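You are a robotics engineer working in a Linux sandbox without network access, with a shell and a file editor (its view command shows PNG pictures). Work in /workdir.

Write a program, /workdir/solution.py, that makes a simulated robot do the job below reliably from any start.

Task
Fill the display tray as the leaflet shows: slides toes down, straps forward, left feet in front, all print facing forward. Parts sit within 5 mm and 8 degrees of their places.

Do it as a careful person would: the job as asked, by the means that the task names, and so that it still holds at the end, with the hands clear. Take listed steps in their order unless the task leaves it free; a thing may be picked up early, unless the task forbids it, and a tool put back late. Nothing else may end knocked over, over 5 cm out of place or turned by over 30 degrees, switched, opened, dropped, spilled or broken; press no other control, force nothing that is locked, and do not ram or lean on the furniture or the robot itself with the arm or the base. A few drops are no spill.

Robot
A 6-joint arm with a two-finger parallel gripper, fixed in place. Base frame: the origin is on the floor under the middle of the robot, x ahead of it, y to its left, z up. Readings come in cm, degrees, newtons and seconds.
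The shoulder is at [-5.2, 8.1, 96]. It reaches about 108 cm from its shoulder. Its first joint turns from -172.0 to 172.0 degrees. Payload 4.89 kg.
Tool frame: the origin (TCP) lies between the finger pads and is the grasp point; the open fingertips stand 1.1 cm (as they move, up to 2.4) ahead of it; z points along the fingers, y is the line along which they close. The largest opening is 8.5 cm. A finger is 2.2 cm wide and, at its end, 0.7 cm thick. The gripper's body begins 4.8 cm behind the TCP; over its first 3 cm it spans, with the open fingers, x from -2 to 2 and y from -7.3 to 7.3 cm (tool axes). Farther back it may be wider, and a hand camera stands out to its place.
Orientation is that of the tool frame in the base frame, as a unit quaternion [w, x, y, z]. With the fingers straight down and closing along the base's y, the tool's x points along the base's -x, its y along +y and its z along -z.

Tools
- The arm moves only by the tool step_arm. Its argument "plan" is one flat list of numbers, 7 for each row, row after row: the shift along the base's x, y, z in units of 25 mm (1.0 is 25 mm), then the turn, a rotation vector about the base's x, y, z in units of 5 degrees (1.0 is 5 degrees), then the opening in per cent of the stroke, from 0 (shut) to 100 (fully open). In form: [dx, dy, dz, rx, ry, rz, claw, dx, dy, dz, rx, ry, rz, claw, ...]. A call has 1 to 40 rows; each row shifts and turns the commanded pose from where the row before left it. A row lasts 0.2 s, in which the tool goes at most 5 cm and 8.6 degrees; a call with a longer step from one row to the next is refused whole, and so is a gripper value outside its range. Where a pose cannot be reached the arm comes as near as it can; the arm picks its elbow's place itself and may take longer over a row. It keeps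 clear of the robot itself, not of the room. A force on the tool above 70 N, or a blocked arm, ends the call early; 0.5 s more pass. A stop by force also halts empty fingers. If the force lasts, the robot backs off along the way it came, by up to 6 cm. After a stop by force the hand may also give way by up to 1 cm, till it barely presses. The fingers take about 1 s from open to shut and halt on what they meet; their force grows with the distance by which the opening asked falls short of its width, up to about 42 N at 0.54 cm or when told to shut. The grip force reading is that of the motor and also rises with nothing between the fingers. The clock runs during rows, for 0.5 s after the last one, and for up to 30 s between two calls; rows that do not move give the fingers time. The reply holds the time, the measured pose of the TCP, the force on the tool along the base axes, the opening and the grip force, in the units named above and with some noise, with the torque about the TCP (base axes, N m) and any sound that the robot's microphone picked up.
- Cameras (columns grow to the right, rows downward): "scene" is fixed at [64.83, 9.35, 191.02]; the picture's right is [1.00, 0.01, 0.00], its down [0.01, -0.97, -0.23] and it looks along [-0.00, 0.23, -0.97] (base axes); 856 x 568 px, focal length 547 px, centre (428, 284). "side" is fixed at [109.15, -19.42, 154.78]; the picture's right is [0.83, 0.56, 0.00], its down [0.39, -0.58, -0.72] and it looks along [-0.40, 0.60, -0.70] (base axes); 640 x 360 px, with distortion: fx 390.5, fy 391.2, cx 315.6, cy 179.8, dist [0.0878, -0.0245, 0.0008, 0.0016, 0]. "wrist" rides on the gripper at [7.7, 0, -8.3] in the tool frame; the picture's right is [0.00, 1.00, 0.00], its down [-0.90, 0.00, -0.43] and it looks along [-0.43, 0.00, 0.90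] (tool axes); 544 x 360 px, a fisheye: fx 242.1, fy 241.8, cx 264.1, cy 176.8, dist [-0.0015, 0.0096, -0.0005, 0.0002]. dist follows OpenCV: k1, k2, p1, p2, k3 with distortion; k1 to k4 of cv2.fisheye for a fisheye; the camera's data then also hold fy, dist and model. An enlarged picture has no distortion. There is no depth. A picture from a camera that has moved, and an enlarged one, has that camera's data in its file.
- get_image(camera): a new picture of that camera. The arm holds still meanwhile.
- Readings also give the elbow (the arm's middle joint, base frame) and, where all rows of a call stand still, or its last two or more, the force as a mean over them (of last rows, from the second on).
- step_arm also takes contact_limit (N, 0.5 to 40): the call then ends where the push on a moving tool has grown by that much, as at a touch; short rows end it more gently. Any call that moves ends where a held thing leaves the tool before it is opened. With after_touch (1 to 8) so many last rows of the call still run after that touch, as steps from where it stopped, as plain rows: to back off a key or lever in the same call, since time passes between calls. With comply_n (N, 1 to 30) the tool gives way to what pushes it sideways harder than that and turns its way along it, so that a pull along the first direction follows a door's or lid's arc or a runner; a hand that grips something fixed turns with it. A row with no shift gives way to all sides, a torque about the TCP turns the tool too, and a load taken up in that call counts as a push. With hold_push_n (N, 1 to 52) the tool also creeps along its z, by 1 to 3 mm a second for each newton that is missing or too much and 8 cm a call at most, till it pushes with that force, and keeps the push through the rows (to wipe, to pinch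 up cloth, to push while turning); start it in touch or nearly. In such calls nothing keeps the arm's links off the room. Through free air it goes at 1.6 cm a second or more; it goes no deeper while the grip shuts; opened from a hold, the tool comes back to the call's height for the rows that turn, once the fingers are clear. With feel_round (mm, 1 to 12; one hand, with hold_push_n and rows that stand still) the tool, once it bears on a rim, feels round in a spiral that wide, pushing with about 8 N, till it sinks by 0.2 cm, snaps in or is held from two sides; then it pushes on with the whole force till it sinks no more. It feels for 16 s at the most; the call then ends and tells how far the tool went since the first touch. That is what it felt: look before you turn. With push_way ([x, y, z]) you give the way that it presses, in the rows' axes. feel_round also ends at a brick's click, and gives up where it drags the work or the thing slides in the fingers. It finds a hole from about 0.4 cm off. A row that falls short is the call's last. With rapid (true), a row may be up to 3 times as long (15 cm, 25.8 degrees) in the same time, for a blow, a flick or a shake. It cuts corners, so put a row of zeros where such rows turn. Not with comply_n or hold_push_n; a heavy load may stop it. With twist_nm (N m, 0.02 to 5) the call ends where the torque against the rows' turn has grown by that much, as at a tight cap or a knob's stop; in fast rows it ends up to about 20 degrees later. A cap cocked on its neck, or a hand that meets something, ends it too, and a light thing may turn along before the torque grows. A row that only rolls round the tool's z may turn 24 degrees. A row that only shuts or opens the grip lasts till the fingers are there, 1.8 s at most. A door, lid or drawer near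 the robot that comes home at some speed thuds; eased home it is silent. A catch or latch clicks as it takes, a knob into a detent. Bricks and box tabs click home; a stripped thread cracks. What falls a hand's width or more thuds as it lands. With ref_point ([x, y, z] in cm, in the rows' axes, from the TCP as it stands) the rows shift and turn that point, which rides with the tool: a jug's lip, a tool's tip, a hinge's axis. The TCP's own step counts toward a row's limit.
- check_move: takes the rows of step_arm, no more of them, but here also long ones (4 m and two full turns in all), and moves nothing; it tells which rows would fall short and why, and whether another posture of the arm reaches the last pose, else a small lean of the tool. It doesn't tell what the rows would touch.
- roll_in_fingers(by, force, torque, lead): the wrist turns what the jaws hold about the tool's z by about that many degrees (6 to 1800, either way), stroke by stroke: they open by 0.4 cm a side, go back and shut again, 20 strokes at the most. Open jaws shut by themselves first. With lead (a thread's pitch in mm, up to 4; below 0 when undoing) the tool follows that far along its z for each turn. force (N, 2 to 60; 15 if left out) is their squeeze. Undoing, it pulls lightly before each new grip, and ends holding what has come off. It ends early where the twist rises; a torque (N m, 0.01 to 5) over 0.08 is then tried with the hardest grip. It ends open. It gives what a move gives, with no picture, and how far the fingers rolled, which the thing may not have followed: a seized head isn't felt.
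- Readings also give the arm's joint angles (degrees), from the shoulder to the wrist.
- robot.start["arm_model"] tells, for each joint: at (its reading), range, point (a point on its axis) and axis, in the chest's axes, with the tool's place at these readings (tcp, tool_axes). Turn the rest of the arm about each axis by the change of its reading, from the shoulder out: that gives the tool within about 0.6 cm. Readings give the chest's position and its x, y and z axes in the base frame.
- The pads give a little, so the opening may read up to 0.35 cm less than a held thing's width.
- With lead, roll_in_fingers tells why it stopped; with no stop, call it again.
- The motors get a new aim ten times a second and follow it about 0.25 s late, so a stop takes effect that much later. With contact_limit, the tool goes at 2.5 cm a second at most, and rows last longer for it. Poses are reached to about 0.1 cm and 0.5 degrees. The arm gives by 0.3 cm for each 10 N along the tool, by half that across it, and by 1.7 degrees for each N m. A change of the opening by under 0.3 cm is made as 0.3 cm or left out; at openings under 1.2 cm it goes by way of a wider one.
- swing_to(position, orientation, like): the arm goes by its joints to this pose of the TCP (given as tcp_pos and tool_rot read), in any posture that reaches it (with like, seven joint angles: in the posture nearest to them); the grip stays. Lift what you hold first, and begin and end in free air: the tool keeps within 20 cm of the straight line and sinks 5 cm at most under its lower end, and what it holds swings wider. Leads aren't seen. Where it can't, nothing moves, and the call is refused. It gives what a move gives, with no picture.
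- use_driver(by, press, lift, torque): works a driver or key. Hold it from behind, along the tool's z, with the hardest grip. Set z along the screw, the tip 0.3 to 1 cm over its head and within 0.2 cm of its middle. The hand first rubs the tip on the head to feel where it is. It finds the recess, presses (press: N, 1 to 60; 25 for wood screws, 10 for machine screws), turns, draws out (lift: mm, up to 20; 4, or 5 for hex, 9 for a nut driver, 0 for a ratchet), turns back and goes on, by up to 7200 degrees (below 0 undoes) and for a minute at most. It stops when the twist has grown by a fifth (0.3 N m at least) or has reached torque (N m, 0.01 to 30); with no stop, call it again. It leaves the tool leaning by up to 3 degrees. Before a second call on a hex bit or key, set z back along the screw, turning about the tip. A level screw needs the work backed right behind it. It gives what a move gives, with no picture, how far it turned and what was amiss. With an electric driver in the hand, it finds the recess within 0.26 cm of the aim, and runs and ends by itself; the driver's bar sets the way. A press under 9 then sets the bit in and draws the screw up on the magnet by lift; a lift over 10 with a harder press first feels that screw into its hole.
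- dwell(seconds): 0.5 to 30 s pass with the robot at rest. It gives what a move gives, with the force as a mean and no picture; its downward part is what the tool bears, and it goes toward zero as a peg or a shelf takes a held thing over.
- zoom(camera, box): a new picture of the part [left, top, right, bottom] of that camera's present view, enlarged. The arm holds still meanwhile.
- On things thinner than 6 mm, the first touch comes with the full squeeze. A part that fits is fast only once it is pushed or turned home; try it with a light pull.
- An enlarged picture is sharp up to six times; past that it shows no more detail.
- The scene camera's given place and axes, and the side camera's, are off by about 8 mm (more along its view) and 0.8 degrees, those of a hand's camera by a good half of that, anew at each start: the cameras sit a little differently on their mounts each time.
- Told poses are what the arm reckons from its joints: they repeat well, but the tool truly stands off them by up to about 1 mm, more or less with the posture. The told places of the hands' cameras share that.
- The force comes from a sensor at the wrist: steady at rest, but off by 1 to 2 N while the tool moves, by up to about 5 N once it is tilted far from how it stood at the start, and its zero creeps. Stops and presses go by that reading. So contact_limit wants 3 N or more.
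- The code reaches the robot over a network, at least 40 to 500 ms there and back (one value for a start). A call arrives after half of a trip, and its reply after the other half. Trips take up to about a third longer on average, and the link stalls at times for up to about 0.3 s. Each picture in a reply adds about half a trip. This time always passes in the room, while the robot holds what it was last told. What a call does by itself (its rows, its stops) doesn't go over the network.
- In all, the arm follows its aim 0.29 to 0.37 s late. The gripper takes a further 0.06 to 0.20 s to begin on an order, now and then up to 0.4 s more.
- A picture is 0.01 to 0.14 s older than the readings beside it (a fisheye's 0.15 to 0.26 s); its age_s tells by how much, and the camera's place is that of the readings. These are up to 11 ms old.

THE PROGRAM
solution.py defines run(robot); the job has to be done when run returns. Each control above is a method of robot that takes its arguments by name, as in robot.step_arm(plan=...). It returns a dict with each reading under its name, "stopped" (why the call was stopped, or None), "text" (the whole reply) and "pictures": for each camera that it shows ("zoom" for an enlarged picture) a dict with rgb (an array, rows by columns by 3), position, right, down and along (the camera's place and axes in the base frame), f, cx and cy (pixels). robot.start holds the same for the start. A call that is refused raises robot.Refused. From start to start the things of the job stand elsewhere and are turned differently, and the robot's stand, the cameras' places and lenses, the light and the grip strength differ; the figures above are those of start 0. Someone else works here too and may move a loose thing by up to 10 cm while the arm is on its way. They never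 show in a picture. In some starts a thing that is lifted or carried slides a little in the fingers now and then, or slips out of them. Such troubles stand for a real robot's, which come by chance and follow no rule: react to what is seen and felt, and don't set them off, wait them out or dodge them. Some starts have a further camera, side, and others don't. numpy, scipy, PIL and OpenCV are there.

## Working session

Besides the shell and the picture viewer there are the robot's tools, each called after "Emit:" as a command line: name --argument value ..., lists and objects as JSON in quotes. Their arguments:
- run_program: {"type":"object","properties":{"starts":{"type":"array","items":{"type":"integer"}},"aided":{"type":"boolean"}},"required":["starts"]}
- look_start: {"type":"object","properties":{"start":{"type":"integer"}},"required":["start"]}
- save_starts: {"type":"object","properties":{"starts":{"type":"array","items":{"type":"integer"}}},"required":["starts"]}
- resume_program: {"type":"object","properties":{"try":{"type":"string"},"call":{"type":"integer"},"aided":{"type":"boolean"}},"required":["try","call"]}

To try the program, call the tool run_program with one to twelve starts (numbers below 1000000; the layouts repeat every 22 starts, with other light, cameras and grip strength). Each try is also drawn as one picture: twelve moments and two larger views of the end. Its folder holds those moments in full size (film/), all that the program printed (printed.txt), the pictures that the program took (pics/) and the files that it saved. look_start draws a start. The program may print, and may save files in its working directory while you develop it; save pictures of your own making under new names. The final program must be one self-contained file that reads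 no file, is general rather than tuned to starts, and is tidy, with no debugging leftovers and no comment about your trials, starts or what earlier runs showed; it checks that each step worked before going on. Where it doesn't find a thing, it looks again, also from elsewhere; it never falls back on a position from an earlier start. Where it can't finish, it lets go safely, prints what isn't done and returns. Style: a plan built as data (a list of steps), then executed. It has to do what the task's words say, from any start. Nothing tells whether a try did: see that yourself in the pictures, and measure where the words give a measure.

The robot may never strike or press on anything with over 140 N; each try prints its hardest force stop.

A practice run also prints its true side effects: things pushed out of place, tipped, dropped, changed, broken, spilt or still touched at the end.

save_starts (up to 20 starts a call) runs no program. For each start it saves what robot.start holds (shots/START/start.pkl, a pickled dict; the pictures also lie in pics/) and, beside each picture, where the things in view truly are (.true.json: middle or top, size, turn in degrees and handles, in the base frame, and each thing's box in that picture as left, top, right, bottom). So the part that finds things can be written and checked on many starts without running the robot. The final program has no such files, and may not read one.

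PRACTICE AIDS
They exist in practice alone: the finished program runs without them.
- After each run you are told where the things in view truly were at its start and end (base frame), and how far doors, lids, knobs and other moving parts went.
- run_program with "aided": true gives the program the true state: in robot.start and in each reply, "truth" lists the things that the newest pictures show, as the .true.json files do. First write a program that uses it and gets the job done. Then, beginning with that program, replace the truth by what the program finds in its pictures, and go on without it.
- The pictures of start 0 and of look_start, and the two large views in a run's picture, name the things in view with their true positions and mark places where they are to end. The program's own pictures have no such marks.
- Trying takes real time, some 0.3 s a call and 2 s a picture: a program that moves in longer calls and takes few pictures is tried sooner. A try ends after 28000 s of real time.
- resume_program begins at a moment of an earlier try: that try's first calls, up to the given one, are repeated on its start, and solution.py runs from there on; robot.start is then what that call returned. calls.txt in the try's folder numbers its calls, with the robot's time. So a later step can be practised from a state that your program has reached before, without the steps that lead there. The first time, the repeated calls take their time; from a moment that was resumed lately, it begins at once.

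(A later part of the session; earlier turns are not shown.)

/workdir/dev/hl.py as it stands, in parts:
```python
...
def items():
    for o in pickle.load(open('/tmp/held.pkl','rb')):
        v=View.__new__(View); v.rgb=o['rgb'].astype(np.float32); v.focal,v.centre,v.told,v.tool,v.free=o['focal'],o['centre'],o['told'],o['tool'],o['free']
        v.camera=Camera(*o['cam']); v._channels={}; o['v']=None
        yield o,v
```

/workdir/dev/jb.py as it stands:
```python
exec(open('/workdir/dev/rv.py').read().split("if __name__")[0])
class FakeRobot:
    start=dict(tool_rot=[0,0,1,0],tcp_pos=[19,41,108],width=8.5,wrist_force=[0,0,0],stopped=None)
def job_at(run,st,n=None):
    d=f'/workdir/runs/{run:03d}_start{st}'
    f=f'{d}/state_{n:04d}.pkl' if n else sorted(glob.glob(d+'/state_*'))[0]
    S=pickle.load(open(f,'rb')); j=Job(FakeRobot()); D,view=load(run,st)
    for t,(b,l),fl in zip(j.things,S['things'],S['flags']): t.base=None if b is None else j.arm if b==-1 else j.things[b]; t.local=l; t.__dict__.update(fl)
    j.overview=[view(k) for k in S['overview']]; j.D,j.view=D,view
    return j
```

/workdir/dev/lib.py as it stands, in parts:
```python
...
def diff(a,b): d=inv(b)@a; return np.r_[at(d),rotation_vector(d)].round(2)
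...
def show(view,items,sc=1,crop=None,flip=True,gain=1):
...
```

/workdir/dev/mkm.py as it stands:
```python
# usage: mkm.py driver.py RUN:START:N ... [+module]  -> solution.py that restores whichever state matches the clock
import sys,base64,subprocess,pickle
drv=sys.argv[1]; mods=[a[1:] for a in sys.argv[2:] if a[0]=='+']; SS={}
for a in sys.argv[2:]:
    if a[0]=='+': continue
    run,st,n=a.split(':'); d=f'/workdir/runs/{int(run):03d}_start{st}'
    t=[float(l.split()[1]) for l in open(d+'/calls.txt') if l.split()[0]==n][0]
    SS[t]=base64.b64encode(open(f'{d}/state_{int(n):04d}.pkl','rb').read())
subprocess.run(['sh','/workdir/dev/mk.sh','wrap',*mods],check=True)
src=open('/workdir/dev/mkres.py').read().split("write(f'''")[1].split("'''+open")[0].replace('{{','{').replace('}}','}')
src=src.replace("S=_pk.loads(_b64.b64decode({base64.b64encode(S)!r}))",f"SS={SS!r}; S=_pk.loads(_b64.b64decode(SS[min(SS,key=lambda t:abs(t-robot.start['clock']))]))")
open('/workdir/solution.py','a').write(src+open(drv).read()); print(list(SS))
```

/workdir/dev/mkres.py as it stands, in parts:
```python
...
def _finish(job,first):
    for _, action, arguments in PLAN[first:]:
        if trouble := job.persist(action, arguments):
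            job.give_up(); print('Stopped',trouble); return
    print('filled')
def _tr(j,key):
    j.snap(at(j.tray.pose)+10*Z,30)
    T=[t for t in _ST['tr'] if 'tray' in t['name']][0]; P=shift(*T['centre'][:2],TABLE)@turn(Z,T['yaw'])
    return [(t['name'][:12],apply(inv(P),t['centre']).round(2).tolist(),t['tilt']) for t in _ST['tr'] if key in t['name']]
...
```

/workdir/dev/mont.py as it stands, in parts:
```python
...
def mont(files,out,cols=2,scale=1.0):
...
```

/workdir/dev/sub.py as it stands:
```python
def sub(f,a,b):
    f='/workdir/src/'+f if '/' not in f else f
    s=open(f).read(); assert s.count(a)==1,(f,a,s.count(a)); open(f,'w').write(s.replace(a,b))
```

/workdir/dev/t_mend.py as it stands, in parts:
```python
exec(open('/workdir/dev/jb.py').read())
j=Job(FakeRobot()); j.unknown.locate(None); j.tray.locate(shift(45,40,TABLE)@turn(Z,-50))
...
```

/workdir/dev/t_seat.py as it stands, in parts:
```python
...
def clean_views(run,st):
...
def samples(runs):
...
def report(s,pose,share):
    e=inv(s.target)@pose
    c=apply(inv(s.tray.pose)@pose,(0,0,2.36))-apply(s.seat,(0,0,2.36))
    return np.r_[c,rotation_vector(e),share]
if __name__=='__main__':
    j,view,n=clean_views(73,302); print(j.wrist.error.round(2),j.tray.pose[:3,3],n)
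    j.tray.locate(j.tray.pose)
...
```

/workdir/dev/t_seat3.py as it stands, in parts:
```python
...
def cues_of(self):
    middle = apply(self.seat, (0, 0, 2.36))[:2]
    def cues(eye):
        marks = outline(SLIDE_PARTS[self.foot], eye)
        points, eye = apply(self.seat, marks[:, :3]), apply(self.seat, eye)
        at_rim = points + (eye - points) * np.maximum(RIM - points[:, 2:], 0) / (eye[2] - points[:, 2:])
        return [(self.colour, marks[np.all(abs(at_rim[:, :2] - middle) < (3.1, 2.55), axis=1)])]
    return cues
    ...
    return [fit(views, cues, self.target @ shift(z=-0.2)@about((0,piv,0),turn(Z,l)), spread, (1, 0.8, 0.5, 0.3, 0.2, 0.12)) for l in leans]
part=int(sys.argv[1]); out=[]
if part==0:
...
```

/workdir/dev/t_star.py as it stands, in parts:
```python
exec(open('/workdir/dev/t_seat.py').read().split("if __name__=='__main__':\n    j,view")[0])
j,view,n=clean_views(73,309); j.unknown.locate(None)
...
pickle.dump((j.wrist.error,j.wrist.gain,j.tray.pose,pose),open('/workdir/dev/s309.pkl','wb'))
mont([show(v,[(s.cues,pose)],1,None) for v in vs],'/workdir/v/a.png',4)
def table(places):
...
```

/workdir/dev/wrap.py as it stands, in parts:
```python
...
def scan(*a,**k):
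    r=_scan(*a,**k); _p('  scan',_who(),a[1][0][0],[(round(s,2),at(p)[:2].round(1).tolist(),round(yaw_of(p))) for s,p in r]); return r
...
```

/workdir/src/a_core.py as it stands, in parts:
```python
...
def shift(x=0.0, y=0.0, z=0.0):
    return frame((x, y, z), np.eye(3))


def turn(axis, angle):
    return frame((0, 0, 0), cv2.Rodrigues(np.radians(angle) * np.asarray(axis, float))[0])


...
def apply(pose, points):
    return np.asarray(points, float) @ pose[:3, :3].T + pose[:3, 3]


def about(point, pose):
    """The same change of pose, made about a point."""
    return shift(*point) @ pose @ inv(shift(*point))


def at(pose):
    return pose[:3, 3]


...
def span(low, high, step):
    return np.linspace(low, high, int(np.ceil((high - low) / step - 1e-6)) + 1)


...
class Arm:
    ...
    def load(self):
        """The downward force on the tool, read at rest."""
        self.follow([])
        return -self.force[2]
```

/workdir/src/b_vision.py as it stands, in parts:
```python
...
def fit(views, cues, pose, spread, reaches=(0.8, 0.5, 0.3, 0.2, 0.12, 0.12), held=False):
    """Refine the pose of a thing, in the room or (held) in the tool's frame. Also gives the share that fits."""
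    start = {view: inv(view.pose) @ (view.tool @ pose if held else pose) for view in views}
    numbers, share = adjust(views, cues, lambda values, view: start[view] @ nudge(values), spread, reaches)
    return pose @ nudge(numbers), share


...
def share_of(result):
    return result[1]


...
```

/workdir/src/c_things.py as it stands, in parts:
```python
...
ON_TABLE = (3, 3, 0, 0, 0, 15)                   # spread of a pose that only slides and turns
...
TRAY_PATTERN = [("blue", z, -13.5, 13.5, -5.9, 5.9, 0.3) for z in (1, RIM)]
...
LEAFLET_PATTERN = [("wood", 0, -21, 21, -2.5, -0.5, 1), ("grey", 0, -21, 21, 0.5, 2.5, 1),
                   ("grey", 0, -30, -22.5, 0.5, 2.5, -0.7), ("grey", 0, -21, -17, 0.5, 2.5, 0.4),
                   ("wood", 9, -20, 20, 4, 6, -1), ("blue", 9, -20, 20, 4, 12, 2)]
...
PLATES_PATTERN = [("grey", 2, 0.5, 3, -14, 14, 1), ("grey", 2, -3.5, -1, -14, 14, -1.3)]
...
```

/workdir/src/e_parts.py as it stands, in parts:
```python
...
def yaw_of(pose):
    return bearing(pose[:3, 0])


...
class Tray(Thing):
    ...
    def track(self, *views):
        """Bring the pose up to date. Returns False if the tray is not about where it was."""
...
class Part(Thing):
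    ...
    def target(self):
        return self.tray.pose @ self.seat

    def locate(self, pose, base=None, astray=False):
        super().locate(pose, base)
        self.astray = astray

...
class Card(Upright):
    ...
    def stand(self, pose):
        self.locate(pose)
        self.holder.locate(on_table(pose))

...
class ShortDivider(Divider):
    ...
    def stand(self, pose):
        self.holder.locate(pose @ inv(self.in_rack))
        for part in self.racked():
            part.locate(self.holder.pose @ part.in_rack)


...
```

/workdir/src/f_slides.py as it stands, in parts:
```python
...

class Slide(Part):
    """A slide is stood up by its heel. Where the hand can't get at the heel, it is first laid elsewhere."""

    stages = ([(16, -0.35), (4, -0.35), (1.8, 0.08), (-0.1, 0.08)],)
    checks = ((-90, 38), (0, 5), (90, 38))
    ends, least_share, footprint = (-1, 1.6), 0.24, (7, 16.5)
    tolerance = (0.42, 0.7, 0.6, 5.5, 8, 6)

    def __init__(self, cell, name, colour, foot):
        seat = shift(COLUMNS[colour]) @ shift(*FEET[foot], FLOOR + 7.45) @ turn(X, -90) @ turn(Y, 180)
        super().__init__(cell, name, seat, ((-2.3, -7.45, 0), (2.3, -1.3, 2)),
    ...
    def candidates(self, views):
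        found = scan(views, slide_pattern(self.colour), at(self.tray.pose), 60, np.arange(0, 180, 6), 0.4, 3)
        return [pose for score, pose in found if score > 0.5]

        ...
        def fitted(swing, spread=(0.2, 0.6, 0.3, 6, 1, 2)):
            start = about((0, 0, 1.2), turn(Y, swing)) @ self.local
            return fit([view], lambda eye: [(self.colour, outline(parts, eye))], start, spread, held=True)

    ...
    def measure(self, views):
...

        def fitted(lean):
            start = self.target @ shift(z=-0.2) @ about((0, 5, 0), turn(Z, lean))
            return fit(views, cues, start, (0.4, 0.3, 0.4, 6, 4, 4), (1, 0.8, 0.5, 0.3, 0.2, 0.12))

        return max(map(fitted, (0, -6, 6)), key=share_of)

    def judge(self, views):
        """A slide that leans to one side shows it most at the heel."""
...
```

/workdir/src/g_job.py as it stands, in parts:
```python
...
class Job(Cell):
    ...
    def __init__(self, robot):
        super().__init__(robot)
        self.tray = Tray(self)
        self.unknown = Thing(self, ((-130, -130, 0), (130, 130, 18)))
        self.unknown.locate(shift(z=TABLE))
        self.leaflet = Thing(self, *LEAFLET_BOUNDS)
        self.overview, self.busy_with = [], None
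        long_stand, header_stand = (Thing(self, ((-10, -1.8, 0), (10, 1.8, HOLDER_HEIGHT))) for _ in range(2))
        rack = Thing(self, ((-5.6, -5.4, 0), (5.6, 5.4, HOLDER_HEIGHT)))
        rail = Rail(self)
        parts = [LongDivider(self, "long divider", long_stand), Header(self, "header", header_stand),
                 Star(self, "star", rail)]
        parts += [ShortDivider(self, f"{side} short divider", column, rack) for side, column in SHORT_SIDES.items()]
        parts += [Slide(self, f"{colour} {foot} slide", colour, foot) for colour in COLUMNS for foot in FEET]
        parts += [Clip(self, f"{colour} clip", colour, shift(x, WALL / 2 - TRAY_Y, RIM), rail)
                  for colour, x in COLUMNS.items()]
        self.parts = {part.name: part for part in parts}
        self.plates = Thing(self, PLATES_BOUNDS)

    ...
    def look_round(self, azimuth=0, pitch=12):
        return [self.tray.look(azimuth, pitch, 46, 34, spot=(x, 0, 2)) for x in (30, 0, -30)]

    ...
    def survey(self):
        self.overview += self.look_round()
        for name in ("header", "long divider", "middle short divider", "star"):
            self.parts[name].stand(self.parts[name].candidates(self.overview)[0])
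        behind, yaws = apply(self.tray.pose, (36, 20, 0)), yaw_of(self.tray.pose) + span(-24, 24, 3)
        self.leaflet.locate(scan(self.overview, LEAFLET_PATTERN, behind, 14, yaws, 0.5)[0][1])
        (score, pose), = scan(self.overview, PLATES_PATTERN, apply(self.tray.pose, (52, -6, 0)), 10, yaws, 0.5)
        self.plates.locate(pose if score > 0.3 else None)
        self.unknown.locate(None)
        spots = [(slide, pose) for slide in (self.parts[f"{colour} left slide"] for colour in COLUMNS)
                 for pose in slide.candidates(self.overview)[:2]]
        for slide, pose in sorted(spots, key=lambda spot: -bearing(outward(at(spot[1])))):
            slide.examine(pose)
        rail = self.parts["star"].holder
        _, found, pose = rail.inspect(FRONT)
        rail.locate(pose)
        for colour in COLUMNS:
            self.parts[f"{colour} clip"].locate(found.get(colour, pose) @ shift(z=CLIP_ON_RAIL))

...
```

```bash
cd /workdir; cat > dev/t_seat7.py <<'EOF'
exec(open('/workdir/dev/t_seat3.py').read().split("part=int")[0])
part=int(sys.argv[1])
runs=[d for d in sorted(glob.glob('/workdir/runs/06[289]*_start*'))][part::2]; cnt=0
for m,s,vs in samples(runs):
    if len(vs)<3 and m['tilt']>85: continue
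    cues=cues_of(s); R=[]
    for T in (turn(Z,0),turn(Z,-6),turn(Z,6),turn(X,-14)):
        R.append(report(s,*fit(vs,cues,s.target@shift(z=-.2)@about((0,5,0),T),(0.4, 0.3, 0.4, 6, 4, 4), (1, 0.8, 0.5, 0.3, 0.2, 0.12))))
    R=np.array(R); cnt+=1
    if m['tilt']<86 or (R[:,6].argmax()==3 and abs(R[3,3])>4.5): print(m['run'],m['st'],m['name'],len(vs),m['true'].round(2),m['tilt'],R[:,6].round(2),R[R[:,6].argmax()].round(2))
print(cnt)
EOF
export OMP_NUM_THREADS=1 OPENBLAS_NUM_THREADS=1; time (python3 dev/t_seat7.py 0 & python3 dev/t_seat7.py 1; wait)
```

```text
68 238 green right slide 2 [0.16 0.01 0.15] 85 [0.58 0.53 0.59 0.18] [ 0.01 -0.01  0.12  5.89 -2.23  1.6   0.59]
105
68 236 purple left slide 3 [-0.11 -0.53  0.15] 72 [0.18 0.16 0.05 0.13] [0.25 0.14 0.26 7.4  1.33 0.65 0.18]
68 236 purple left slide 2 [-0.11 -0.53  0.15] 72 [0.22 0.2  0.08 0.28] [  0.36  -1.08  -0.72 -13.86  -1.45  -0.02   0.28]
68 236 purple left slide 2 [-0.11 -0.53  0.15] 72 [0.19 0.18 0.07 0.28] [  0.3   -1.07  -0.73 -13.74  -0.6    0.22   0.28]
68 236 purple left slide 2 [-0.11 -0.53  0.15] 72 [0.21 0.16 0.07 0.27] [  0.34  -1.07  -0.73 -13.79  -0.68   0.28   0.27]
68 236 purple left slide 2 [-0.11 -0.53  0.15] 72 [0.21 0.2  0.1  0.28] [  0.34  -1.07  -0.72 -14.    -0.7   -0.15   0.28]
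68 257 purple left slide 2 [-0.28 -0.14  0.15] 84 [0.54 0.45 0.45 0.24] [ 0.08 -0.02  0.61  6.4  -1.47 -0.43  0.54]
68 257 purple left slide 2 [-0.15 -0.18  0.15] 81 [0.56 0.43 0.53 0.27] [ 0.13  0.06  0.68  8.37 -0.12 -0.34  0.56]
68 257 purple left slide 2 [-0.31 -0.21  0.15] 81 [0.59 0.59 0.55 0.23] [ 0.04 -0.    0.63  9.49  0.87 -2.04  0.59]
68 257 purple left slide 2 [-0.25 -0.18  0.15] 81 [0.53 0.47 0.48 0.22] [ 0.09  0.08  0.65  8.68  0.47 -0.7   0.53]
68 257 purple left slide 2 [-0.19 -0.15  0.15] 80 [0.5  0.47 0.5  0.23] [ 0.11  0.04  0.42 10.06 -0.04  1.81  0.5 ]
69 238 purple left slide 2 [-0.2   0.14  0.15] 83 [0.57 0.49 0.55 0.18] [ 0.    0.03  0.52  7.82 -1.49 -0.37  0.57]
138
real	0m35.007s
user	1m4.622s
sys	0m1.380s
```

```bash
cd /workdir; sed -i 's/for T in (turn(Z,0),turn(Z,-6),turn(Z,6),turn(X,-14)):/for T in [about((0,5,0),turn(Z,a)) for a in (0,-6,6)]+[about((0,-2,0),turn(X,14))]:/; s/@about((0,5,0),T)/@T/' dev/t_seat7.py; export OMP_NUM_THREADS=1 OPENBLAS_NUM_THREADS=1; time (python3 dev/t_seat7.py 0 & python3 dev/t_seat7.py 1; wait); grep -n "purple left\|mend" runs/068_start257/log.txt | cut -c1-200 | head -30
```

```text
62 186 green left slide 3 [-0.07  0.28  0.05] 90 [0.41 0.43 0.36 0.45] [-0.25 -0.16  0.44  5.83  0.76 -2.77  0.45]
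68 232 green left slide 3 [-0.    0.21  0.05] 90 [0.37 0.33 0.3  0.4 ] [-0.15 -0.34  0.25  6.37 -2.6  -0.47  0.4 ]
68 238 green right slide 2 [0.16 0.01 0.15] 85 [0.58 0.53 0.59 0.58] [ 0.01 -0.01  0.12  5.89 -2.23  1.6   0.59]
68 264 green right slide 3 [-0.08  0.22  0.05] 90 [0.5  0.49 0.48 0.5 ] [ 0.05 -0.14  0.25  4.83 -1.32 -1.11  0.5 ]
68 286 pink left slide 3 [-0.15  0.32  0.05] 90 [0.36 0.36 0.3  0.41] [-0.21 -0.14  0.25  5.96  2.   -1.13  0.41]
105
62 185 green right slide 3 [0.45 0.22 0.05] 90 [0.53 0.53 0.5  0.54] [ 0.11 -0.18  0.41  4.97 -1.54 -2.65  0.54]
68 236 purple left slide 3 [-0.11 -0.53  0.15] 72 [0.18 0.16 0.05 0.37] [ 0.21 -0.35  0.42 16.97 -0.43 -3.44  0.37]
68 236 purple left slide 2 [-0.11 -0.53  0.15] 72 [0.22 0.2  0.08 0.49] [ 0.33 -0.24  0.67 17.26  1.77 -2.66  0.49]
68 236 purple left slide 2 [-0.11 -0.53  0.15] 72 [0.19 0.18 0.07 0.57] [ 0.33 -0.23  0.71 17.58  1.63 -2.49  0.57]
68 236 purple left slide 2 [-0.11 -0.53  0.15] 72 [0.21 0.16 0.07 0.55] [ 0.33 -0.22  0.75 17.35  1.59 -2.71  0.55]
68 236 purple left slide 2 [-0.11 -0.53  0.15] 72 [0.21 0.2  0.1  0.55] [ 0.35 -0.26  0.76 17.79  1.64 -2.24  0.55]
68 257 purple left slide 2 [-0.28 -0.14  0.15] 84 [0.54 0.45 0.45 0.52] [ 0.08 -0.02  0.61  6.4  -1.47 -0.43  0.54]
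68 257 purple left slide 2 [-0.15 -0.18  0.15] 81 [0.56 0.43 0.53 0.49] [ 0.13  0.06  0.68  8.37 -0.12 -0.34  0.56]
68 257 purple left slide 2 [-0.31 -0.21  0.15] 81 [0.59 0.59 0.55 0.58] [ 0.04 -0.    0.63  9.49  0.87 -2.04  0.59]
68 257 purple left slide 2 [-0.25 -0.18  0.15] 81 [0.53 0.47 0.48 0.5 ] [ 0.09  0.08  0.65  8.68  0.47 -0.7   0.53]
68 257 purple left slide 2 [-0.19 -0.15  0.15] 80 [0.5  0.47 0.5  0.52] [ 0.13 -0.19  0.63 12.85 -0.72 -0.31  0.52]
68 257 green right slide 3 [0.27 0.26 0.05] 90 [0.51 0.54 0.48 0.57] [ 0.14 -0.22  0.51  5.42 -2.49 -2.44  0.57]
69 238 purple left slide 2 [-0.2   0.14  0.15] 83 [0.57 0.49 0.55 0.55] [ 0.    0.03  0.52  7.82 -1.49 -0.37  0.57]
138
461:[402 1069s] STEP purple left slide
470:[410 1089s]    held purple left- centre err [ 0.08 -0.18 -0.18] tilt err 1
482:[422 1126s]    held purple left- centre err [ 0.09  0.21 -0.09] tilt err 0
484:[424 1134s]    SLIP purple left slide [ 4.39  0.13  4.94 -0.36] [4.42 0.03 5.53 2.41]
485:[424 1134s]    held purple left- centre err [-0.05  0.29 -0.48] tilt err 2
504:[435 1163s]   sits advance<_ipart purple left slide False err [-0.02 -0.35  0.04  6.4  -1.47 -0.43] true [10.1 -3.2  8. ] (183, 84)
507:[439 1177s]   seize_seated mend<advance mend
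509:[442 1184s]    held purple left- centre err [ 0.04  0.62 -0.07] tilt err -1
534:[453 1212s]   sits advance<_ipart purple left slide False err [-0.13 -0.34 -0.03  8.37 -0.12 -0.34] true [10.25 -3.22  8.  ] (181, 81)
537:[457 1226s]   seize_seated mend<advance mend
538:[460 1233s]    held purple left- centre err [0.06 0.65 0.03] tilt err -1
563:[471 1261s]   sits advance<_ipart purple left slide False err [-0.07 -0.24  0.04  9.55  0.7  -1.29] true [10.14 -3.22  8.  ] (179, 81)
566:[475 1275s]   seize_seated mend<advance mend
567:[478 1282s]    held purple left- centre err [ 0.04  0.55 -0.05] tilt err -1
591:[489 1311s]   sits advance<_ipart purple left slide False err [-0.1  -0.29 -0.06  8.68  0.47 -0.7 ] true [10.12 -3.25  8.  ] (180, 81)
594:[493 1324s]   seize_seated mend<advance mend
595:[496 1331s]    held purple left- centre err [0.1  0.56 0.07] tilt err -1
624:[511 1368s]   sits advance<_ipart purple left slide False err [-0.18 -0.25 -0.05  9.26  0.6  -1.19] true [10.24 -3.19  8.  ] (180, 80)
627:[515 1382s]   seize_seated mend<advance mend
628:[518 1389s]    held purple left- centre err [0.14 0.5  0.01] tilt err -1
646:[529 1418s]   sits advance<_ipart purple left slide True err [-0.   -0.23  0.02  1.93 -3.57  0.31] true [10.3 -3.   7.9] (179, 90)
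724:[595 1565s]    truth purple left-fo [ 64.8  48.6  81.9 132.   90. ] from [ 64.6  48.4  81.9 132.   90. ]
799:[668 1726s]    truth purple left-fo [ 65.   48.8  81.9 132.   90. ] from [ 64.8  48.6  81.9 132.   90. ]
827:[676 1749s]   judge review<persist purple left slide True [-0.03 -0.27  0.13  2.18  1.07  0.01] 0.41
real	0m30.292s
user	0m53.306s
sys	0m1.228s
```

```bash
cd /workdir; python3 - <<'EOF'
exec(open('/workdir/dev/sub.py').read())
sub('f_slides.py','''        def fitted(lean):
            start = self.target @ shift(z=-0.2) @ about((0, 5, 0), turn(Z, lean))
            return fit(views, cues, start, (0.4, 0.3, 0.4, 6, 4, 4), (1, 0.8, 0.5, 0.3, 0.2, 0.12))

        return max(map(fitted, (0, -6, 6)), key=share_of)
''','''        def fitted(lean):
            start = self.target @ shift(z=-0.2) @ lean
            return fit(views, cues, start, (0.4, 0.3, 0.4, 6, 4, 4), (1, 0.8, 0.5, 0.3, 0.2, 0.12))

        upright, leaning = fitted(np.eye(4)), max(map(fitted, LEANINGS), key=share_of)
        return leaning if share_of(leaning) > share_of(upright) + 0.05 else upright
''')
sub('f_slides.py','''

class Slide(Part):''','''# How a slide can lean in the tray: to either side, or with its toe forward.
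LEANINGS = [about((0, 5, 0), turn(Z, angle)) for angle in (-6, 6)] + [about((0, -2, 0), turn(X, 14))]


class Slide(Part):''')
EOF
sed -n 10,22p src/f_slides.py
cat > dev/mkclean.py <<'EOF'
# usage: mkclean.py RUN START CALL k0 k1 k2 [astray part] -> state pickle for a clean run, with every part taken as seated
exec(open('/workdir/dev/t_seat.py').read().split("if __name__=='__main__':\n    j,view")[0])
run,st,call=map(int,sys.argv[1:4]); ks=list(map(int,sys.argv[4:7]))
j,view,n=clean_views(run,st); j.overview=[view(k) for k in (2,3,4,5,6,7,8,9)]
for name in ("header", "long divider", "middle short divider", "star"): j.parts[name].stand(j.parts[name].candidates(j.overview)[0])
behind, yaws = apply(j.tray.pose, (36, 20, 0)), yaw_of(j.tray.pose) + span(-24, 24, 3)
j.leaflet.locate(scan(j.overview, LEAFLET_PATTERN, behind, 14, yaws, 0.5)[0][1]); j.unknown.locate(None)
(score, pose), = scan(j.overview, PLATES_PATTERN, apply(j.tray.pose, (52, -6, 0)), 10, yaws, 0.5); j.plates.locate(pose if score > 0.3 else None)
vs=[view(k%n) for k in ks]
_,p=scan(vs,TRAY_PATTERN,at(j.tray.pose),22,yaw_of(j.tray.pose)+np.arange(-46,47,2),.3)[0]; j.tray.locate(fit(vs,tray_outline,p,ON_TABLE,(1.5,1,.6))[0]); print(j.tray.track(*vs))
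j.parts['star'].home=j.parts['star'].pose
for p in j.parts.values(): p.locate(p.target,j.tray); p.done=True
for name in sys.argv[7:]: p=j.parts[name]; p.locate(shift(z=2)@p.target,astray=True); p.done=False
ix=lambda b: None if b is None else j.things.index(b)
pickle.dump(dict(things=[(ix(t.base),t.local) for t in j.things],flags=[{k:getattr(t,k) for k in ('astray','done','home','ready') if hasattr(t,k)} for t in j.things],cam=(j.wrist.error,j.wrist.gain),overview=[],gap=8.5),open(f'/workdir/runs/{run:03d}_start{st}/state_{call:04d}.pkl','wb'))
for t in j.things:
    if t.base is None and t.local is not None: print(type(t).__name__,diff(t.pose,j.tray.pose))
EOF
python3 dev/mkclean.py 73 309 559 165 166 167 star; python3 dev/mkclean.py 73 302 685 -6 -5 -3
cat > dev/d_end.py <<'EOF'

TRIES=4
def drive(j):
    print(j.robot.start['text'][:300])
    j.overview=j.look_round()
    _finish(j,9)
    print(_tr(j,'slide'))
EOF
python3 dev/mkm.py dev/d_end.py 73:309:559 73:302:685
```

```text
    return Hold(shift(0, y, 0.3 - apply(pose, tips)[:, 2].min()) @ pose, gap, width)


HEEL_HOLDS = [side_hold(-4.6, tilt, 0, 0, 6.0, 4.3) for tilt in (45, 52, 40)]
CARRY_HOLDS = [side_hold(1.0, tilt, roll, flip, 7.4, 5.55) for roll in (0, 20, -20)
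               for tilt in (0, 15, -15, 30, -30, 40, -40) for flip in (0, 180)]
# How a slide can lean in the tray: to either side, or with its toe forward.
LEANINGS = [about((0, 5, 0), turn(Z, angle)) for angle in (-6, 6)] + [about((0, -2, 0), turn(X, 14))]


class Slide(Part):
    """A slide is stood up by its heel. Where the hand can't get at the heel, it is first laid elsewhere."""

True
Tray [-0.  0.  0.  0.  0. -0.]
Thing [30.13 19.02  0.    0.    0.   -9.88]
Thing [ -0.25 -12.17   0.     0.     0.    -0.39]
Thing [  0.07  12.33   0.     0.     0.   -13.88]
Thing [41.22 -5.88  0.    0.    0.   78.12]
Rail [ -0.49 -19.16   0.     0.     0.    -7.88]
Star [10.1   5.6  24.55  0.    0.   -0.  ]
Thing [52.41 -6.77  0.    0.    0.   -0.88]
True
Tray [-0.  0.  0.  0.  0.  0.]
Thing [32.49 18.07  0.    0.    0.    5.6 ]
Thing [ -1.45 -14.96   0.     0.     0.    -1.07]
Thing [-6.86 12.35  0.    0.    0.   -2.4 ]
Thing [ 41.84 -11.52   0.     0.     0.    93.6 ]
Rail [ -0.06 -19.98   0.     0.     0.   -10.4 ]
Thing [51.3  -4.24  0.    0.    0.    8.6 ]
[1273.1, 1529.2]
```

Emit:
resume_program --try "073_start309" --call 559 --aided true

```text
start 309: the program ran to its end; ended at 2046 s after 279 calls; force stops 0; side effects: none; picture: runs/074_start309/film.png
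truly, at the start (base frame, cm): display tray middle [55.4, 55.3, 79.6], turned -40.0 degrees; long divider middle [47.4, 47.1, 79.2], turned -42.0 degrees; short divider middle [80.2, 26.5, 79.2], turned 35.0 degrees; short divider middle [82.3, 23.7, 79.2], turned 35.0 degrees; short divider middle [84.3, 20.8, 79.2], turned 35.0 degrees; pink left-foot toddler slide middle [31.5, 58.6, 76.4], turned -42.0 degrees; pink right-foot toddler slide middle [80.7, 39.0, 76.4], turned 141.0 degrees; pink size clip middle [42.2, 41.6, 77.1], turned -49.0 degrees; green left-foot toddler slide middle [61.4, 31.1, 76.4], turned -44.0 degrees; green right-foot toddler slide middle [52.2, 84.3, 76.4], turned -37.0 degrees; green size clip middle [34.9, 49.9, 77.1], turned -49.0 degrees; orange left-foot toddler slide middle [32.7, 84.6, 76.4], turned 123.0 degrees; orange right-foot toddler slide middle [74.2, 44.5, 76.4], turned -43.0 degrees; orange size clip middle [45.8, 37.5, 77.1], turned -49.0 degrees; purple left-foot toddler slide middle [68.6, 26.2, 76.4], turned 136.0 degrees; purple right-foot toddler slide middle [25.0, 66.2, 76.4], turned -47.0 degrees
truly, at the end (base frame, cm): display tray middle [55.7, 55.8, 79.6], turned -42.0 degrees; long divider middle [55.4, 55.7, 79.1], turned -42.0 degrees; short divider middle [50.4, 60.2, 79.1], turned 48.0 degrees; short divider middle [55.4, 55.6, 79.1], turned 48.0 degrees; short divider middle [60.5, 51.1, 79.1], turned 48.0 degrees; pink left-foot toddler slide middle [46.2, 60.4, 81.9], turned 138.0 degrees; pink right-foot toddler slide middle [49.7, 64.8, 81.9], turned 138.0 degrees; pink size clip middle [44.2, 58.1, 83.0], turned -42.0 degrees; green left-foot toddler slide middle [51.4, 55.8, 81.9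], turned 138.0 degrees; green right-foot toddler slide middle [55.0, 59.8, 81.9], turned 137.0 degrees; green size clip middle [49.2, 53.7, 83.0], turned -42.0 degrees; orange left-foot toddler slide middle [56.2, 51.5, 81.9], turned 138.0 degrees; orange right-foot toddler slide middle [59.9, 55.6, 81.9], turned 138.0 degrees; orange size clip middle [54.3, 49.2, 83.0], turned -42.0 degrees; purple left-foot toddler slide middle [61.4, 46.9, 81.9], turned 138.0 degrees; purple right-foot toddler slide middle [64.8, 51.1, 82.0], turned 138.0 degrees
1.40 times; it has an f, cx and cy of its own
Stopped star: it is not in the fingers
[('pink left-fo', [-10.14, -2.94, 7.9], 90), ('pink right-f', [-10.48, 2.67, 7.9], 90), ('green left-f', [-3.2, -2.88, 7.9], 90), ('green right-', [-3.2, 2.5, 7.9], 90), ('orange left-', [3.25, -2.86, 7.9], 90), ('orange right', [3.26, 2.66, 7.9], 90), ('purple left-', [10.19, -2.8, 7.9], 90), ('purple right', [9.91, 2.6, 8.0], 86)]
```

Emit:
resume_program --try "073_start302" --call 685 --aided true

```text
start 302: the program ran to its end; ended at 1711 s after 71 calls; force stops 0; side effects: none; picture: runs/075_start302/film.png
truly, at the start (base frame, cm): display tray middle [54.8, 52.9, 79.6], turned -48.0 degrees; long divider middle [43.5, 44.4, 79.2], turned -49.0 degrees; short divider middle [72.1, 16.4, 79.2], turned 45.0 degrees; short divider middle [74.5, 13.9, 79.2], turned 45.0 degrees; short divider middle [77.0, 11.5, 79.2], turned 45.0 degrees; pink left-foot toddler slide middle [28.1, 55.9, 76.4], turned -44.0 degrees; pink right-foot toddler slide middle [80.1, 32.2, 76.4], turned 117.0 degrees; pink size clip middle [38.6, 38.5, 77.1], turned -46.0 degrees; green left-foot toddler slide middle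 [56.8, 26.2, 76.4], turned -45.0 degrees; green right-foot toddler slide middle [47.0, 84.2, 76.4], turned -14.0 degrees; green size clip middle [31.0, 46.5, 77.1], turned -46.0 degrees; orange left-foot toddler slide middle [16.2, 74.3, 76.4], turned 132.0 degrees; orange right-foot toddler slide middle [73.4, 43.4, 76.4], turned -39.0 degrees; orange size clip middle [42.4, 34.6, 77.1], turned -46.0 degrees; purple left-foot toddler slide middle [65.1, 19.6, 76.4], turned 135.0 degrees; purple right-foot toddler slide middle [23.8, 64.0, 76.4], turned -37.0 degrees
truly, at the end (base frame, cm): display tray middle [55.6, 53.3, 79.6], turned -48.0 degrees; long divider middle [55.4, 53.0, 79.2], turned -48.0 degrees; short divider middle [50.9, 58.1, 79.1], turned 41.0 degrees; short divider middle [55.4, 53.0, 79.1], turned 45.0 degrees; short divider middle [60.0, 48.0, 79.1], turned 48.0 degrees; pink left-foot toddler slide middle [46.7, 58.9, 81.9], turned 132.0 degrees; pink right-foot toddler slide middle [50.8, 62.6, 81.9], turned 132.0 degrees; pink size clip middle [44.4, 56.8, 83.0], turned -48.0 degrees; green left-foot toddler slide middle [51.2, 53.8, 81.9], turned 132.0 degrees; green right-foot toddler slide middle [55.4, 57.5, 81.9], turned 132.0 degrees; green size clip middle [48.9, 51.8, 83.0], turned -48.0 degrees; orange left-foot toddler slide middle [55.6, 48.9, 81.9], turned 132.0 degrees; orange right-foot toddler slide middle [59.3, 52.8, 82.0], turned 133.0 degrees; orange size clip middle [53.4, 46.9, 83.0], turned -48.0 degrees; purple left-foot toddler slide middle [60.3, 43.8, 81.9], turned 132.0 degrees; purple right-foot toddler slide middle [63.8, 48.1, 81.9], turned 133.0 degrees
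1.38 times; it has an f, cx and cy of its own
Stopped purple right slide: the fingers met something on their way to it
[('pink left-fo', [-10.12, -2.87, 7.9], 90), ('pink right-f', [-10.12, 2.66, 7.9], 90), ('green left-f', [-3.32, -2.94, 7.9], 90), ('green right-', [-3.26, 2.66, 7.9], 90), ('orange left-', [3.27, -2.94, 7.9], 90), ('orange right', [2.85, 2.42, 8.0], 83), ('purple left-', [10.2, -2.86, 7.9], 90), ('purple right', [9.35, 2.61, 7.9], 87)]
```

```bash
cd /workdir; grep -v "  fit \|  scan " runs/075_start302/log.txt | cut -c1-200 | head -70; echo ======; grep -v "  fit \|  scan " runs/074_start309/log.txt | cut -c1-200 | head -70
```

```text
[16 1558s]   judge review<persist header True [ 0.17  0.02 -0.13 -0.7   0.21  0.25] 0.74
[16 1558s]   judge review<persist star True [ 0.1   0.09 -0.33 -0.    1.05  0.  ] 0.59
[16 1558s]   judge judge<review pink right slide True [-0.01 -0.24 -0.14  0.56  2.81 -0.36] 0.64
[16 1558s]   judge judge<review pink left slide True [ 0.22 -0.24 -0.14  1.19 -4.97 -0.59] 0.60
[16 1558s]   judge judge<review green right slide True [-0.09 -0.24 -0.03  1.94 -1.08 -0.53] 0.61
[16 1558s]   judge judge<review green left slide True [ 0.1  -0.11 -0.06  3.42  1.07 -0.63] 0.53
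[16 1558s]   judge judge<review orange right slide True [ 0.03 -0.12 -0.41 -2.57  0.81  1.42] 0.61
[16 1558s]   judge judge<review orange left slide True [ 0.17 -0.03 -0.2   1.12  1.92 -0.09] 0.56
[16 1558s]   judge judge<review purple right slide False [ 0.38  0.   -0.14  1.44  1.32  6.55] 0.55
[16 1558s]   judge judge<review purple left slide True [-0.02 -0.12 -0.17 -0.    2.94  0.8 ] 0.60
[16 1558s]   judge review<persist pink clip True [ 0.02  0.   -0.08  0.    0.02  0.  ] 0.67
[16 1558s]   judge review<persist green clip True [-0.06  0.   -0.07  0.    0.09  0.  ] 0.58
[16 1558s]   judge review<persist orange clip True [-0.09  0.   -0.14  0.    0.14  0.  ] 0.57
[16 1558s]   judge review<persist purple clip True [-0.03  0.   -0.18 -0.    0.35  0.  ] 0.66
[16 1558s] STEP purple right slide
[22 1581s]   sits advance<_ipart purple right slide False err [ 0.34 -0.16 -0.11  1.52  1.44  9.55] true [9.75 2.39 7.9 ] (180, 87)
[24 1589s]   load approach<seize_seated -2.45 w 6.05
[24 1589s]    NEAR -0.89 orange right slide | purple right slide approach<seize_seated<mend<advance
[25 1592s]    STOP row  touch [1.2, -0.5, 2.0] w 6.05
[26 1594s] TROUBLE ('the fingers met something on their way to it',) approach<seize_seated
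[27 1596s]   grip note_loss<recover 7.5 -> 7.53
[36 1618s]   sits advance<_ipart purple right slide False err [ 0.41 -0.08 -0.09  1.63  0.24  9.98] true [9.66 2.39 7.9 ] (181, 87)
[38 1627s]   load approach<seize_seated -2.84 w 6.05
[38 1627s]    NEAR -0.79 orange right slide | purple right slide approach<seize_seated<mend<advance
[39 1629s]    STOP row  touch [1.5, -0.9, 2.6] w 6.05
[40 1631s] TROUBLE ('the fingers met something on their way to it',) approach<seize_seated
[41 1633s]   grip note_loss<recover 7.5 -> 7.53
[44 1640s]    truth orange right-f [ 59.5  52.4  81.9 132.   90. ] from [ 59.7  52.6  81.9 132.   90. ]
[50 1656s]   sits advance<_ipart purple right slide False err [ 0.49 -0.07 -0.09  2.01 -1.36 10.11] true [9.57 2.43 7.9 ] (182, 87)
[52 1664s]   load approach<seize_seated -2.55 w 6.05
[52 1664s]    NEAR -0.74 orange right slide | purple right slide approach<seize_seated<mend<advance
[53 1667s]    STOP row  touch [1.6, -0.6, 2.6] w 6.05
[54 1669s] TROUBLE ('the fingers met something on their way to it',) approach<seize_seated
[55 1670s]   grip note_loss<recover 7.5 -> 7.53
[58 1677s]    truth orange right-f [ 59.4  52.9  81.9 132.   88. ] from [ 59.5  52.4  81.9 132.   90. ]
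[58 1677s]    truth purple right-f [ 63.8  48.1  81.9 133.   87. ] from [ 63.8  47.8  81.9 131.   87. ]
[64 1693s]   sits advance<_ipart purple right slide False err [ 0.48  0.02 -0.07  2.64  0.79 11.1 ] true [9.52 2.47 7.9 ] (182, 87)
[66 1702s]   load approach<seize_seated -2.51 w 6.05
[66 1702s]    NEAR -0.92 orange right slide | purple right slide approach<seize_seated<mend<advance
[67 1705s]    STOP row  touch [1.5, -1.2, 1.8] w 6.05
[68 1707s] TROUBLE ('the fingers met something on their way to it',) approach<seize_seated
[69 1708s]   grip note_loss<give_up 7.5 -> 7.53
[71 1710s]    truth orange right-f [ 59.3  52.8  82.  133.   83. ] from [ 59.4  52.9  81.9 132.   88. ]
[71 1710s] FINAL +0.1+0.2/90 +0.1+0.2/90 +0.1+0.2/90 +0.1+0.2/90 -0.1+0.2/90 -0.6-0.0/83 +0.0+0.2/90 -0.8+0.1/87
[71 1710s] END cpu 10 rss 175
======
[8 1283s] STEP star
[10 1288s]   sits rescue<advance star False err [ 0.1  -0.12  2.    0.    0.    0.01] true None []
[30 1335s]   hunt rescue<advance at [ 7.7  1.6 10.6] tilt 105 true None err None
[30 1335s]   best_hold rescue<advance cost 0.60 gap 8.5 tip [0.7 1.2 0.5] way [ 0.5   0.87 -0.  ] world [-0.02  0.34 -0.94] room -0.1
[32 1348s]   load approach<rescue -0.78 w 8.5
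[34 1353s]   grip seize<seize 0.0 -> 6.93
[35 1356s]   rest set_down<advance [19.  -8.9  0.9] z [ 0.04 -1.    0.  ]
[37 1366s]    STOP row  touch [1.4, 0.1, 1.3] w 6.93
[37 1366s]   lower lay<set_down left 0.27 off [ 0.09 -0.   -0.26 -0.1  -0.25  0.07] F [ 0.1  -1.    6.58] w 6.93
[38 1368s]   grip open_and_leave<lay 8.5 -> 8.47
[41 1374s]    truth purple right-f [ 64.8  51.1  82.  138.   86. ] from [ 65.1  50.9  81.9 138.   90. ]
[59 1417s]   hunt rescue<advance at [19.3 -9.2  0.4] tilt 94 true None err None
[59 1417s]   best_hold rescue<advance cost 0.93 gap 3.4 tip [ 0.  -0.4 -2.1] way [ 0.   -0.71 -0.71] world [-0.04  0.75 -0.66] room 2.9
[62 1433s]   load approach<rescue -0.55 w 3.39
[64 1438s]   grip seize<seize 0.0 -> 1.99
[65 1441s]   rest set_down<advance [ 17.6 -13.5   3.3] z [ 0.23 -0.36  0.91]
[67 1452s]   lower lay<set_down left 0.10 off [ 0.09 -0.07 -0.06 -0.25  0.26  0.19] F [ 2.32 -3.45  0.76] w 1.99
[68 1453s]   grip open_and_leave<lay 3.4 -> 3.39
[89 1505s]   hunt rescue<advance at [ 21.4 -18.2   0.3] tilt 92 true None err None
[89 1505s]   best_hold rescue<advance cost 0.87 gap 5.9 tip [ 0.  -0.6  1.3] way [ 0.   -0.71 -0.71] world [ 0.06  0.73 -0.69] room 5.5
[92 1523s]   load approach<rescue -0.50 w 5.88
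[94 1530s]    STOP row  2: the held thing left the tool; the commanded pose is now the me [1.3, -3.9, 1.8] w 0.0
[94 1530s] TROUBLE ('it is not in the fingers',) follow<_follow
[95 1531s] TROUBLE ('it is not in the fingers',) follow<_follow
[96 1532s]   grip note_loss<recover 1.5 -> 1.5
[119 1589s]   hunt rescue<advance at [ 20.3 -18.6   0.3] tilt 92 true None err None
[119 1589s]   best_hold rescue<advance cost 0.93 gap 3.4 tip [ 0.  -0.4 -2.1] way [ 0.   -0.71 -0.71] world [ 0.09  0.72 -0.68] room 3.5
[121 1606s]   load approach<rescue -0.77 w 3.43
[123 1611s]   grip seize<seize 0.0 -> 1.99
[124 1614s]   rest set_down<advance [ 23.1 -16.5   3.3] z [ 0.23 -0.36  0.91]
[126 1624s]    STOP row  touch [1.7, -3.3, 2.2] w 1.99
[126 1624s]   lower lay<set_down left 0.04 off [ 0.04  0.05 -0.   -0.24 -0.3  -0.21] F [ 2.22 -3.82  1.12] w 1.99
[127 1626s]   grip open_and_leave<lay 3.4 -> 3.39
[148 1680s]   hunt rescue<advance at [ 21.9 -20.2   0.4] tilt 94 true None err None
[148 1680s]   best_hold rescue<advance cost 1.76 gap 3.4 tip [ 0.  -0.6 -1.7] way [ 0. -1.  0.] world [-0.02  0.07 -1.  ] room 3.5
[150 1693s]   load approach<rescue -0.99 w 3.43
[152 1698s]   grip seize<seize 0.0 -> 1.99
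[153 1701s]   rest set_down<advance [ 21.4 -17.8   0.3] z [ 0.54 -0.84 -0.  ]
[155 1709s]   lower lay<set_down left 0.04 off [-0.05  0.01 -0.04 -0.12  0.07 -0.47] F [ 0.34 -0.94  1.03] w 1.99
[156 1710s]   grip open_and_leave<lay 3.4 -> 3.36
[177 1762s]   hunt rescue<advance at [ 21.9 -18.    0.4] tilt 94 true None err None
[177 1762s]   best_hold rescue<advance cost 0.00 gap 5.9 tip [0.  0.6 1.3] way [ 0.    0.71 -0.71] world [-0.4   0.64 -0.66] room 5.6
[179 1779s]   load approach<rescue -0.87 w 5.92
[181 1784s]   grip seize<seize 0.0 -> 4.27
[183 1794s]    STOP row  29: the held thing left the tool; the commanded pose is now the m [-0.2, -3.8, 0.2] w 1.99
[183 1794s] TROUBLE ('the arm did not get through (stopped in row 29: the held thing left the tool; the commanded pose is now the measured one)',) go<travel
[184 1795s] TROUBLE ('it is not in the fingers',) follow<_follow
[185 1796s]   grip note_loss<recover 1.5 -> 1.47
[190 1808s]   sits rescue<advance star False err [ 0.16 -0.79  3.39  0.46 -0.31  0.19] true None []
[210 1855s]   hunt rescue<advance at [20.8 -0.5  0.3] tilt 94 true None err None
[210 1855s]   best_hold rescue<advance cost 0.56 gap 3.4 tip [ 0.   0.5 -1.8] way [ 0.    0.97 -0.26] world [-0.29 -0.16 -0.95] room 0.7
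[212 1868s]   load approach<rescue -0.39 w 3.43
[214 1873s]   grip seize<seize 0.0 -> 1.99
[215 1876s]   rest set_down<advance [ 27.9 -10.2   0.4] z [0.68 0.74 0.  ]
[217 1882s]    STOP row  touch [0.9, 0.5, 0.4] w 0.0
[217 1882s] TROUBLE ('it is not in the fingers',) follow<_follow
[218 1884s] TROUBLE ('it is not in the fingers',) follow<_follow
[219 1885s]   grip note_loss<recover 1.5 -> 1.47
[242 1941s]   hunt rescue<advance at [28.2 -9.8  0.3] tilt 94 true None err None
[242 1941s]   best_hold rescue<advance cost 0.56 gap 3.4 tip [ 0.   0.6 -1.7] way [ 0.  1. -0.] world [-0.05 -0.04 -1.  ] room 2.9
[244 1953s]   load approach<rescue -0.29 w 3.39
[246 1958s]   grip seize<seize 0.0 -> 1.99
[247 1961s]   rest set_down<advance [ 27.9 -10.3   0.3] z [0.68 0.74 0.  ]
[249 1968s]    STOP row  touch [0.2, -0.3, 0.4] w 1.99
[249 1968s]   lower lay<set_down left 0.06 off [ 0.    0.01 -0.06  0.05  0.11  0.23] F [-0.03 -0.65  1.41] w 1.99
[250 1969s]   grip open_and_leave<lay 3.4 -> 3.36
[271 2022s]   hunt rescue<advance at [28.  -9.6  0.3] tilt 94 true None err None
[271 2022s]   best_hold rescue<advance cost 0.50 gap 5.9 tip [0.  0.8 1.8] way [ 0.  1. -0.] world [-0.05 -0.05 -1.  ] room 2.4
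[273 2036s]   load approach<rescue -0.07 w 5.92
[275 2041s]    STOP row  1: the held thing left the tool; the commanded pose is now the me [-0.2, -0.8, 0.3] w 0.0
```

```bash
cd /workdir; python3 - <<'EOF'
exec(open('/workdir/dev/jb.py').read())
D,view=load(74,309)
F=[f for f in D['fits'] if f['who'].startswith('hunt')]; G={}
for f in F: G.setdefault(tuple(f['views']),[]).append(f)
ims=[]
for ks,fs in G.items():
    print(ks,[(round(f['share'],2),'up' if f['pose'][2,1]<0 else 'dn') for f in fs])
    for k in (ks[1],ks[2]):
        im=cv2.resize(show(view(k),[],1,None),(420,420))[90:330,90:330].copy(); cv2.putText(im,f"{k} n{D['views'][k]['n']}",(5,20),0,0.6,(0,255,255),2); ims.append(im)
mont(ims,'/workdir/v/a.png',8)
EOF
```

```text
(10, 11, 12, 13) [(np.float64(0.84), 'up'), (np.float64(0.73), 'dn'), (np.float64(0.58), 'up'), (np.float64(0.84), 'up'), (np.float64(0.21), 'dn'), (np.float64(0.23), 'up'), (np.float64(0.75), 'dn'), (np.float64(0.12), 'up'), (np.float64(0.17), 'up')]
(20, 21, 22, 23) [(np.float64(0.79), 'up'), (np.float64(0.8), 'dn'), (np.float64(0.79), 'up'), (np.float64(0.19), 'dn'), (np.float64(0.23), 'up'), (np.float64(0.8), 'dn'), (np.float64(0.11), 'up'), (np.float64(0.1), 'up')]
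(30, 31, 32, 33) [(np.float64(0.79), 'up'), (np.float64(0.78), 'up'), (np.float64(0.81), 'dn'), (np.float64(0.16), 'up'), (np.float64(0.19), 'dn'), (np.float64(0.78), 'up'), (np.float64(0.04), 'dn'), (np.float64(0.05), 'dn')]
(41, 42, 43, 44) [(np.float64(0.87), 'dn'), (np.float64(0.78), 'up'), (np.float64(0.86), 'dn'), (np.float64(0.17), 'up'), (np.float64(0.19), 'dn'), (np.float64(0.78), 'up'), (np.float64(0.05), 'dn'), (np.float64(0.05), 'dn')]
(51, 52, 53, 54) [(np.float64(0.81), 'up'), (np.float64(0.82), 'dn'), (np.float64(0.81), 'up'), (np.float64(0.22), 'dn'), (np.float64(0.17), 'up'), (np.float64(0.82), 'dn'), (np.float64(0.12), 'up'), (np.float64(0.11), 'up')]
(61, 62, 63, 64) [(np.float64(0.8), 'dn'), (np.float64(0.8), 'dn'), (np.float64(0.8), 'up'), (np.float64(0.17), 'dn'), (np.float64(0.18), 'up'), (np.float64(0.8), 'dn'), (np.float64(0.09), 'up'), (np.float64(0.11), 'up')]
(73, 74, 75, 76) [(np.float64(0.52), 'up'), (np.float64(0.69), 'dn'), (np.float64(0.75), 'up'), (np.float64(0.19), 'dn'), (np.float64(0.19), 'up'), (np.float64(0.69), 'dn'), (np.float64(0.1), 'up'), (np.float64(0.09), 'up')]
(84, 85, 86, 87) [(np.float64(0.81), 'up'), (np.float64(0.76), 'dn'), (np.float64(0.81), 'up'), (np.float64(0.18), 'dn'), (np.float64(0.16), 'up'), (np.float64(0.77), 'dn'), (np.float64(0.12), 'up'), (np.float64(0.12), 'up')]
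(94, 95, 96, 97) [(np.float64(0.8), 'up'), (np.float64(0.74), 'dn'), (np.float64(0.8), 'up'), (np.float64(0.16), 'dn'), (np.float64(0.22), 'up'), (np.float64(0.74), 'dn'), (np.float64(0.11), 'up'), (np.float64(0.11), 'up')]
```

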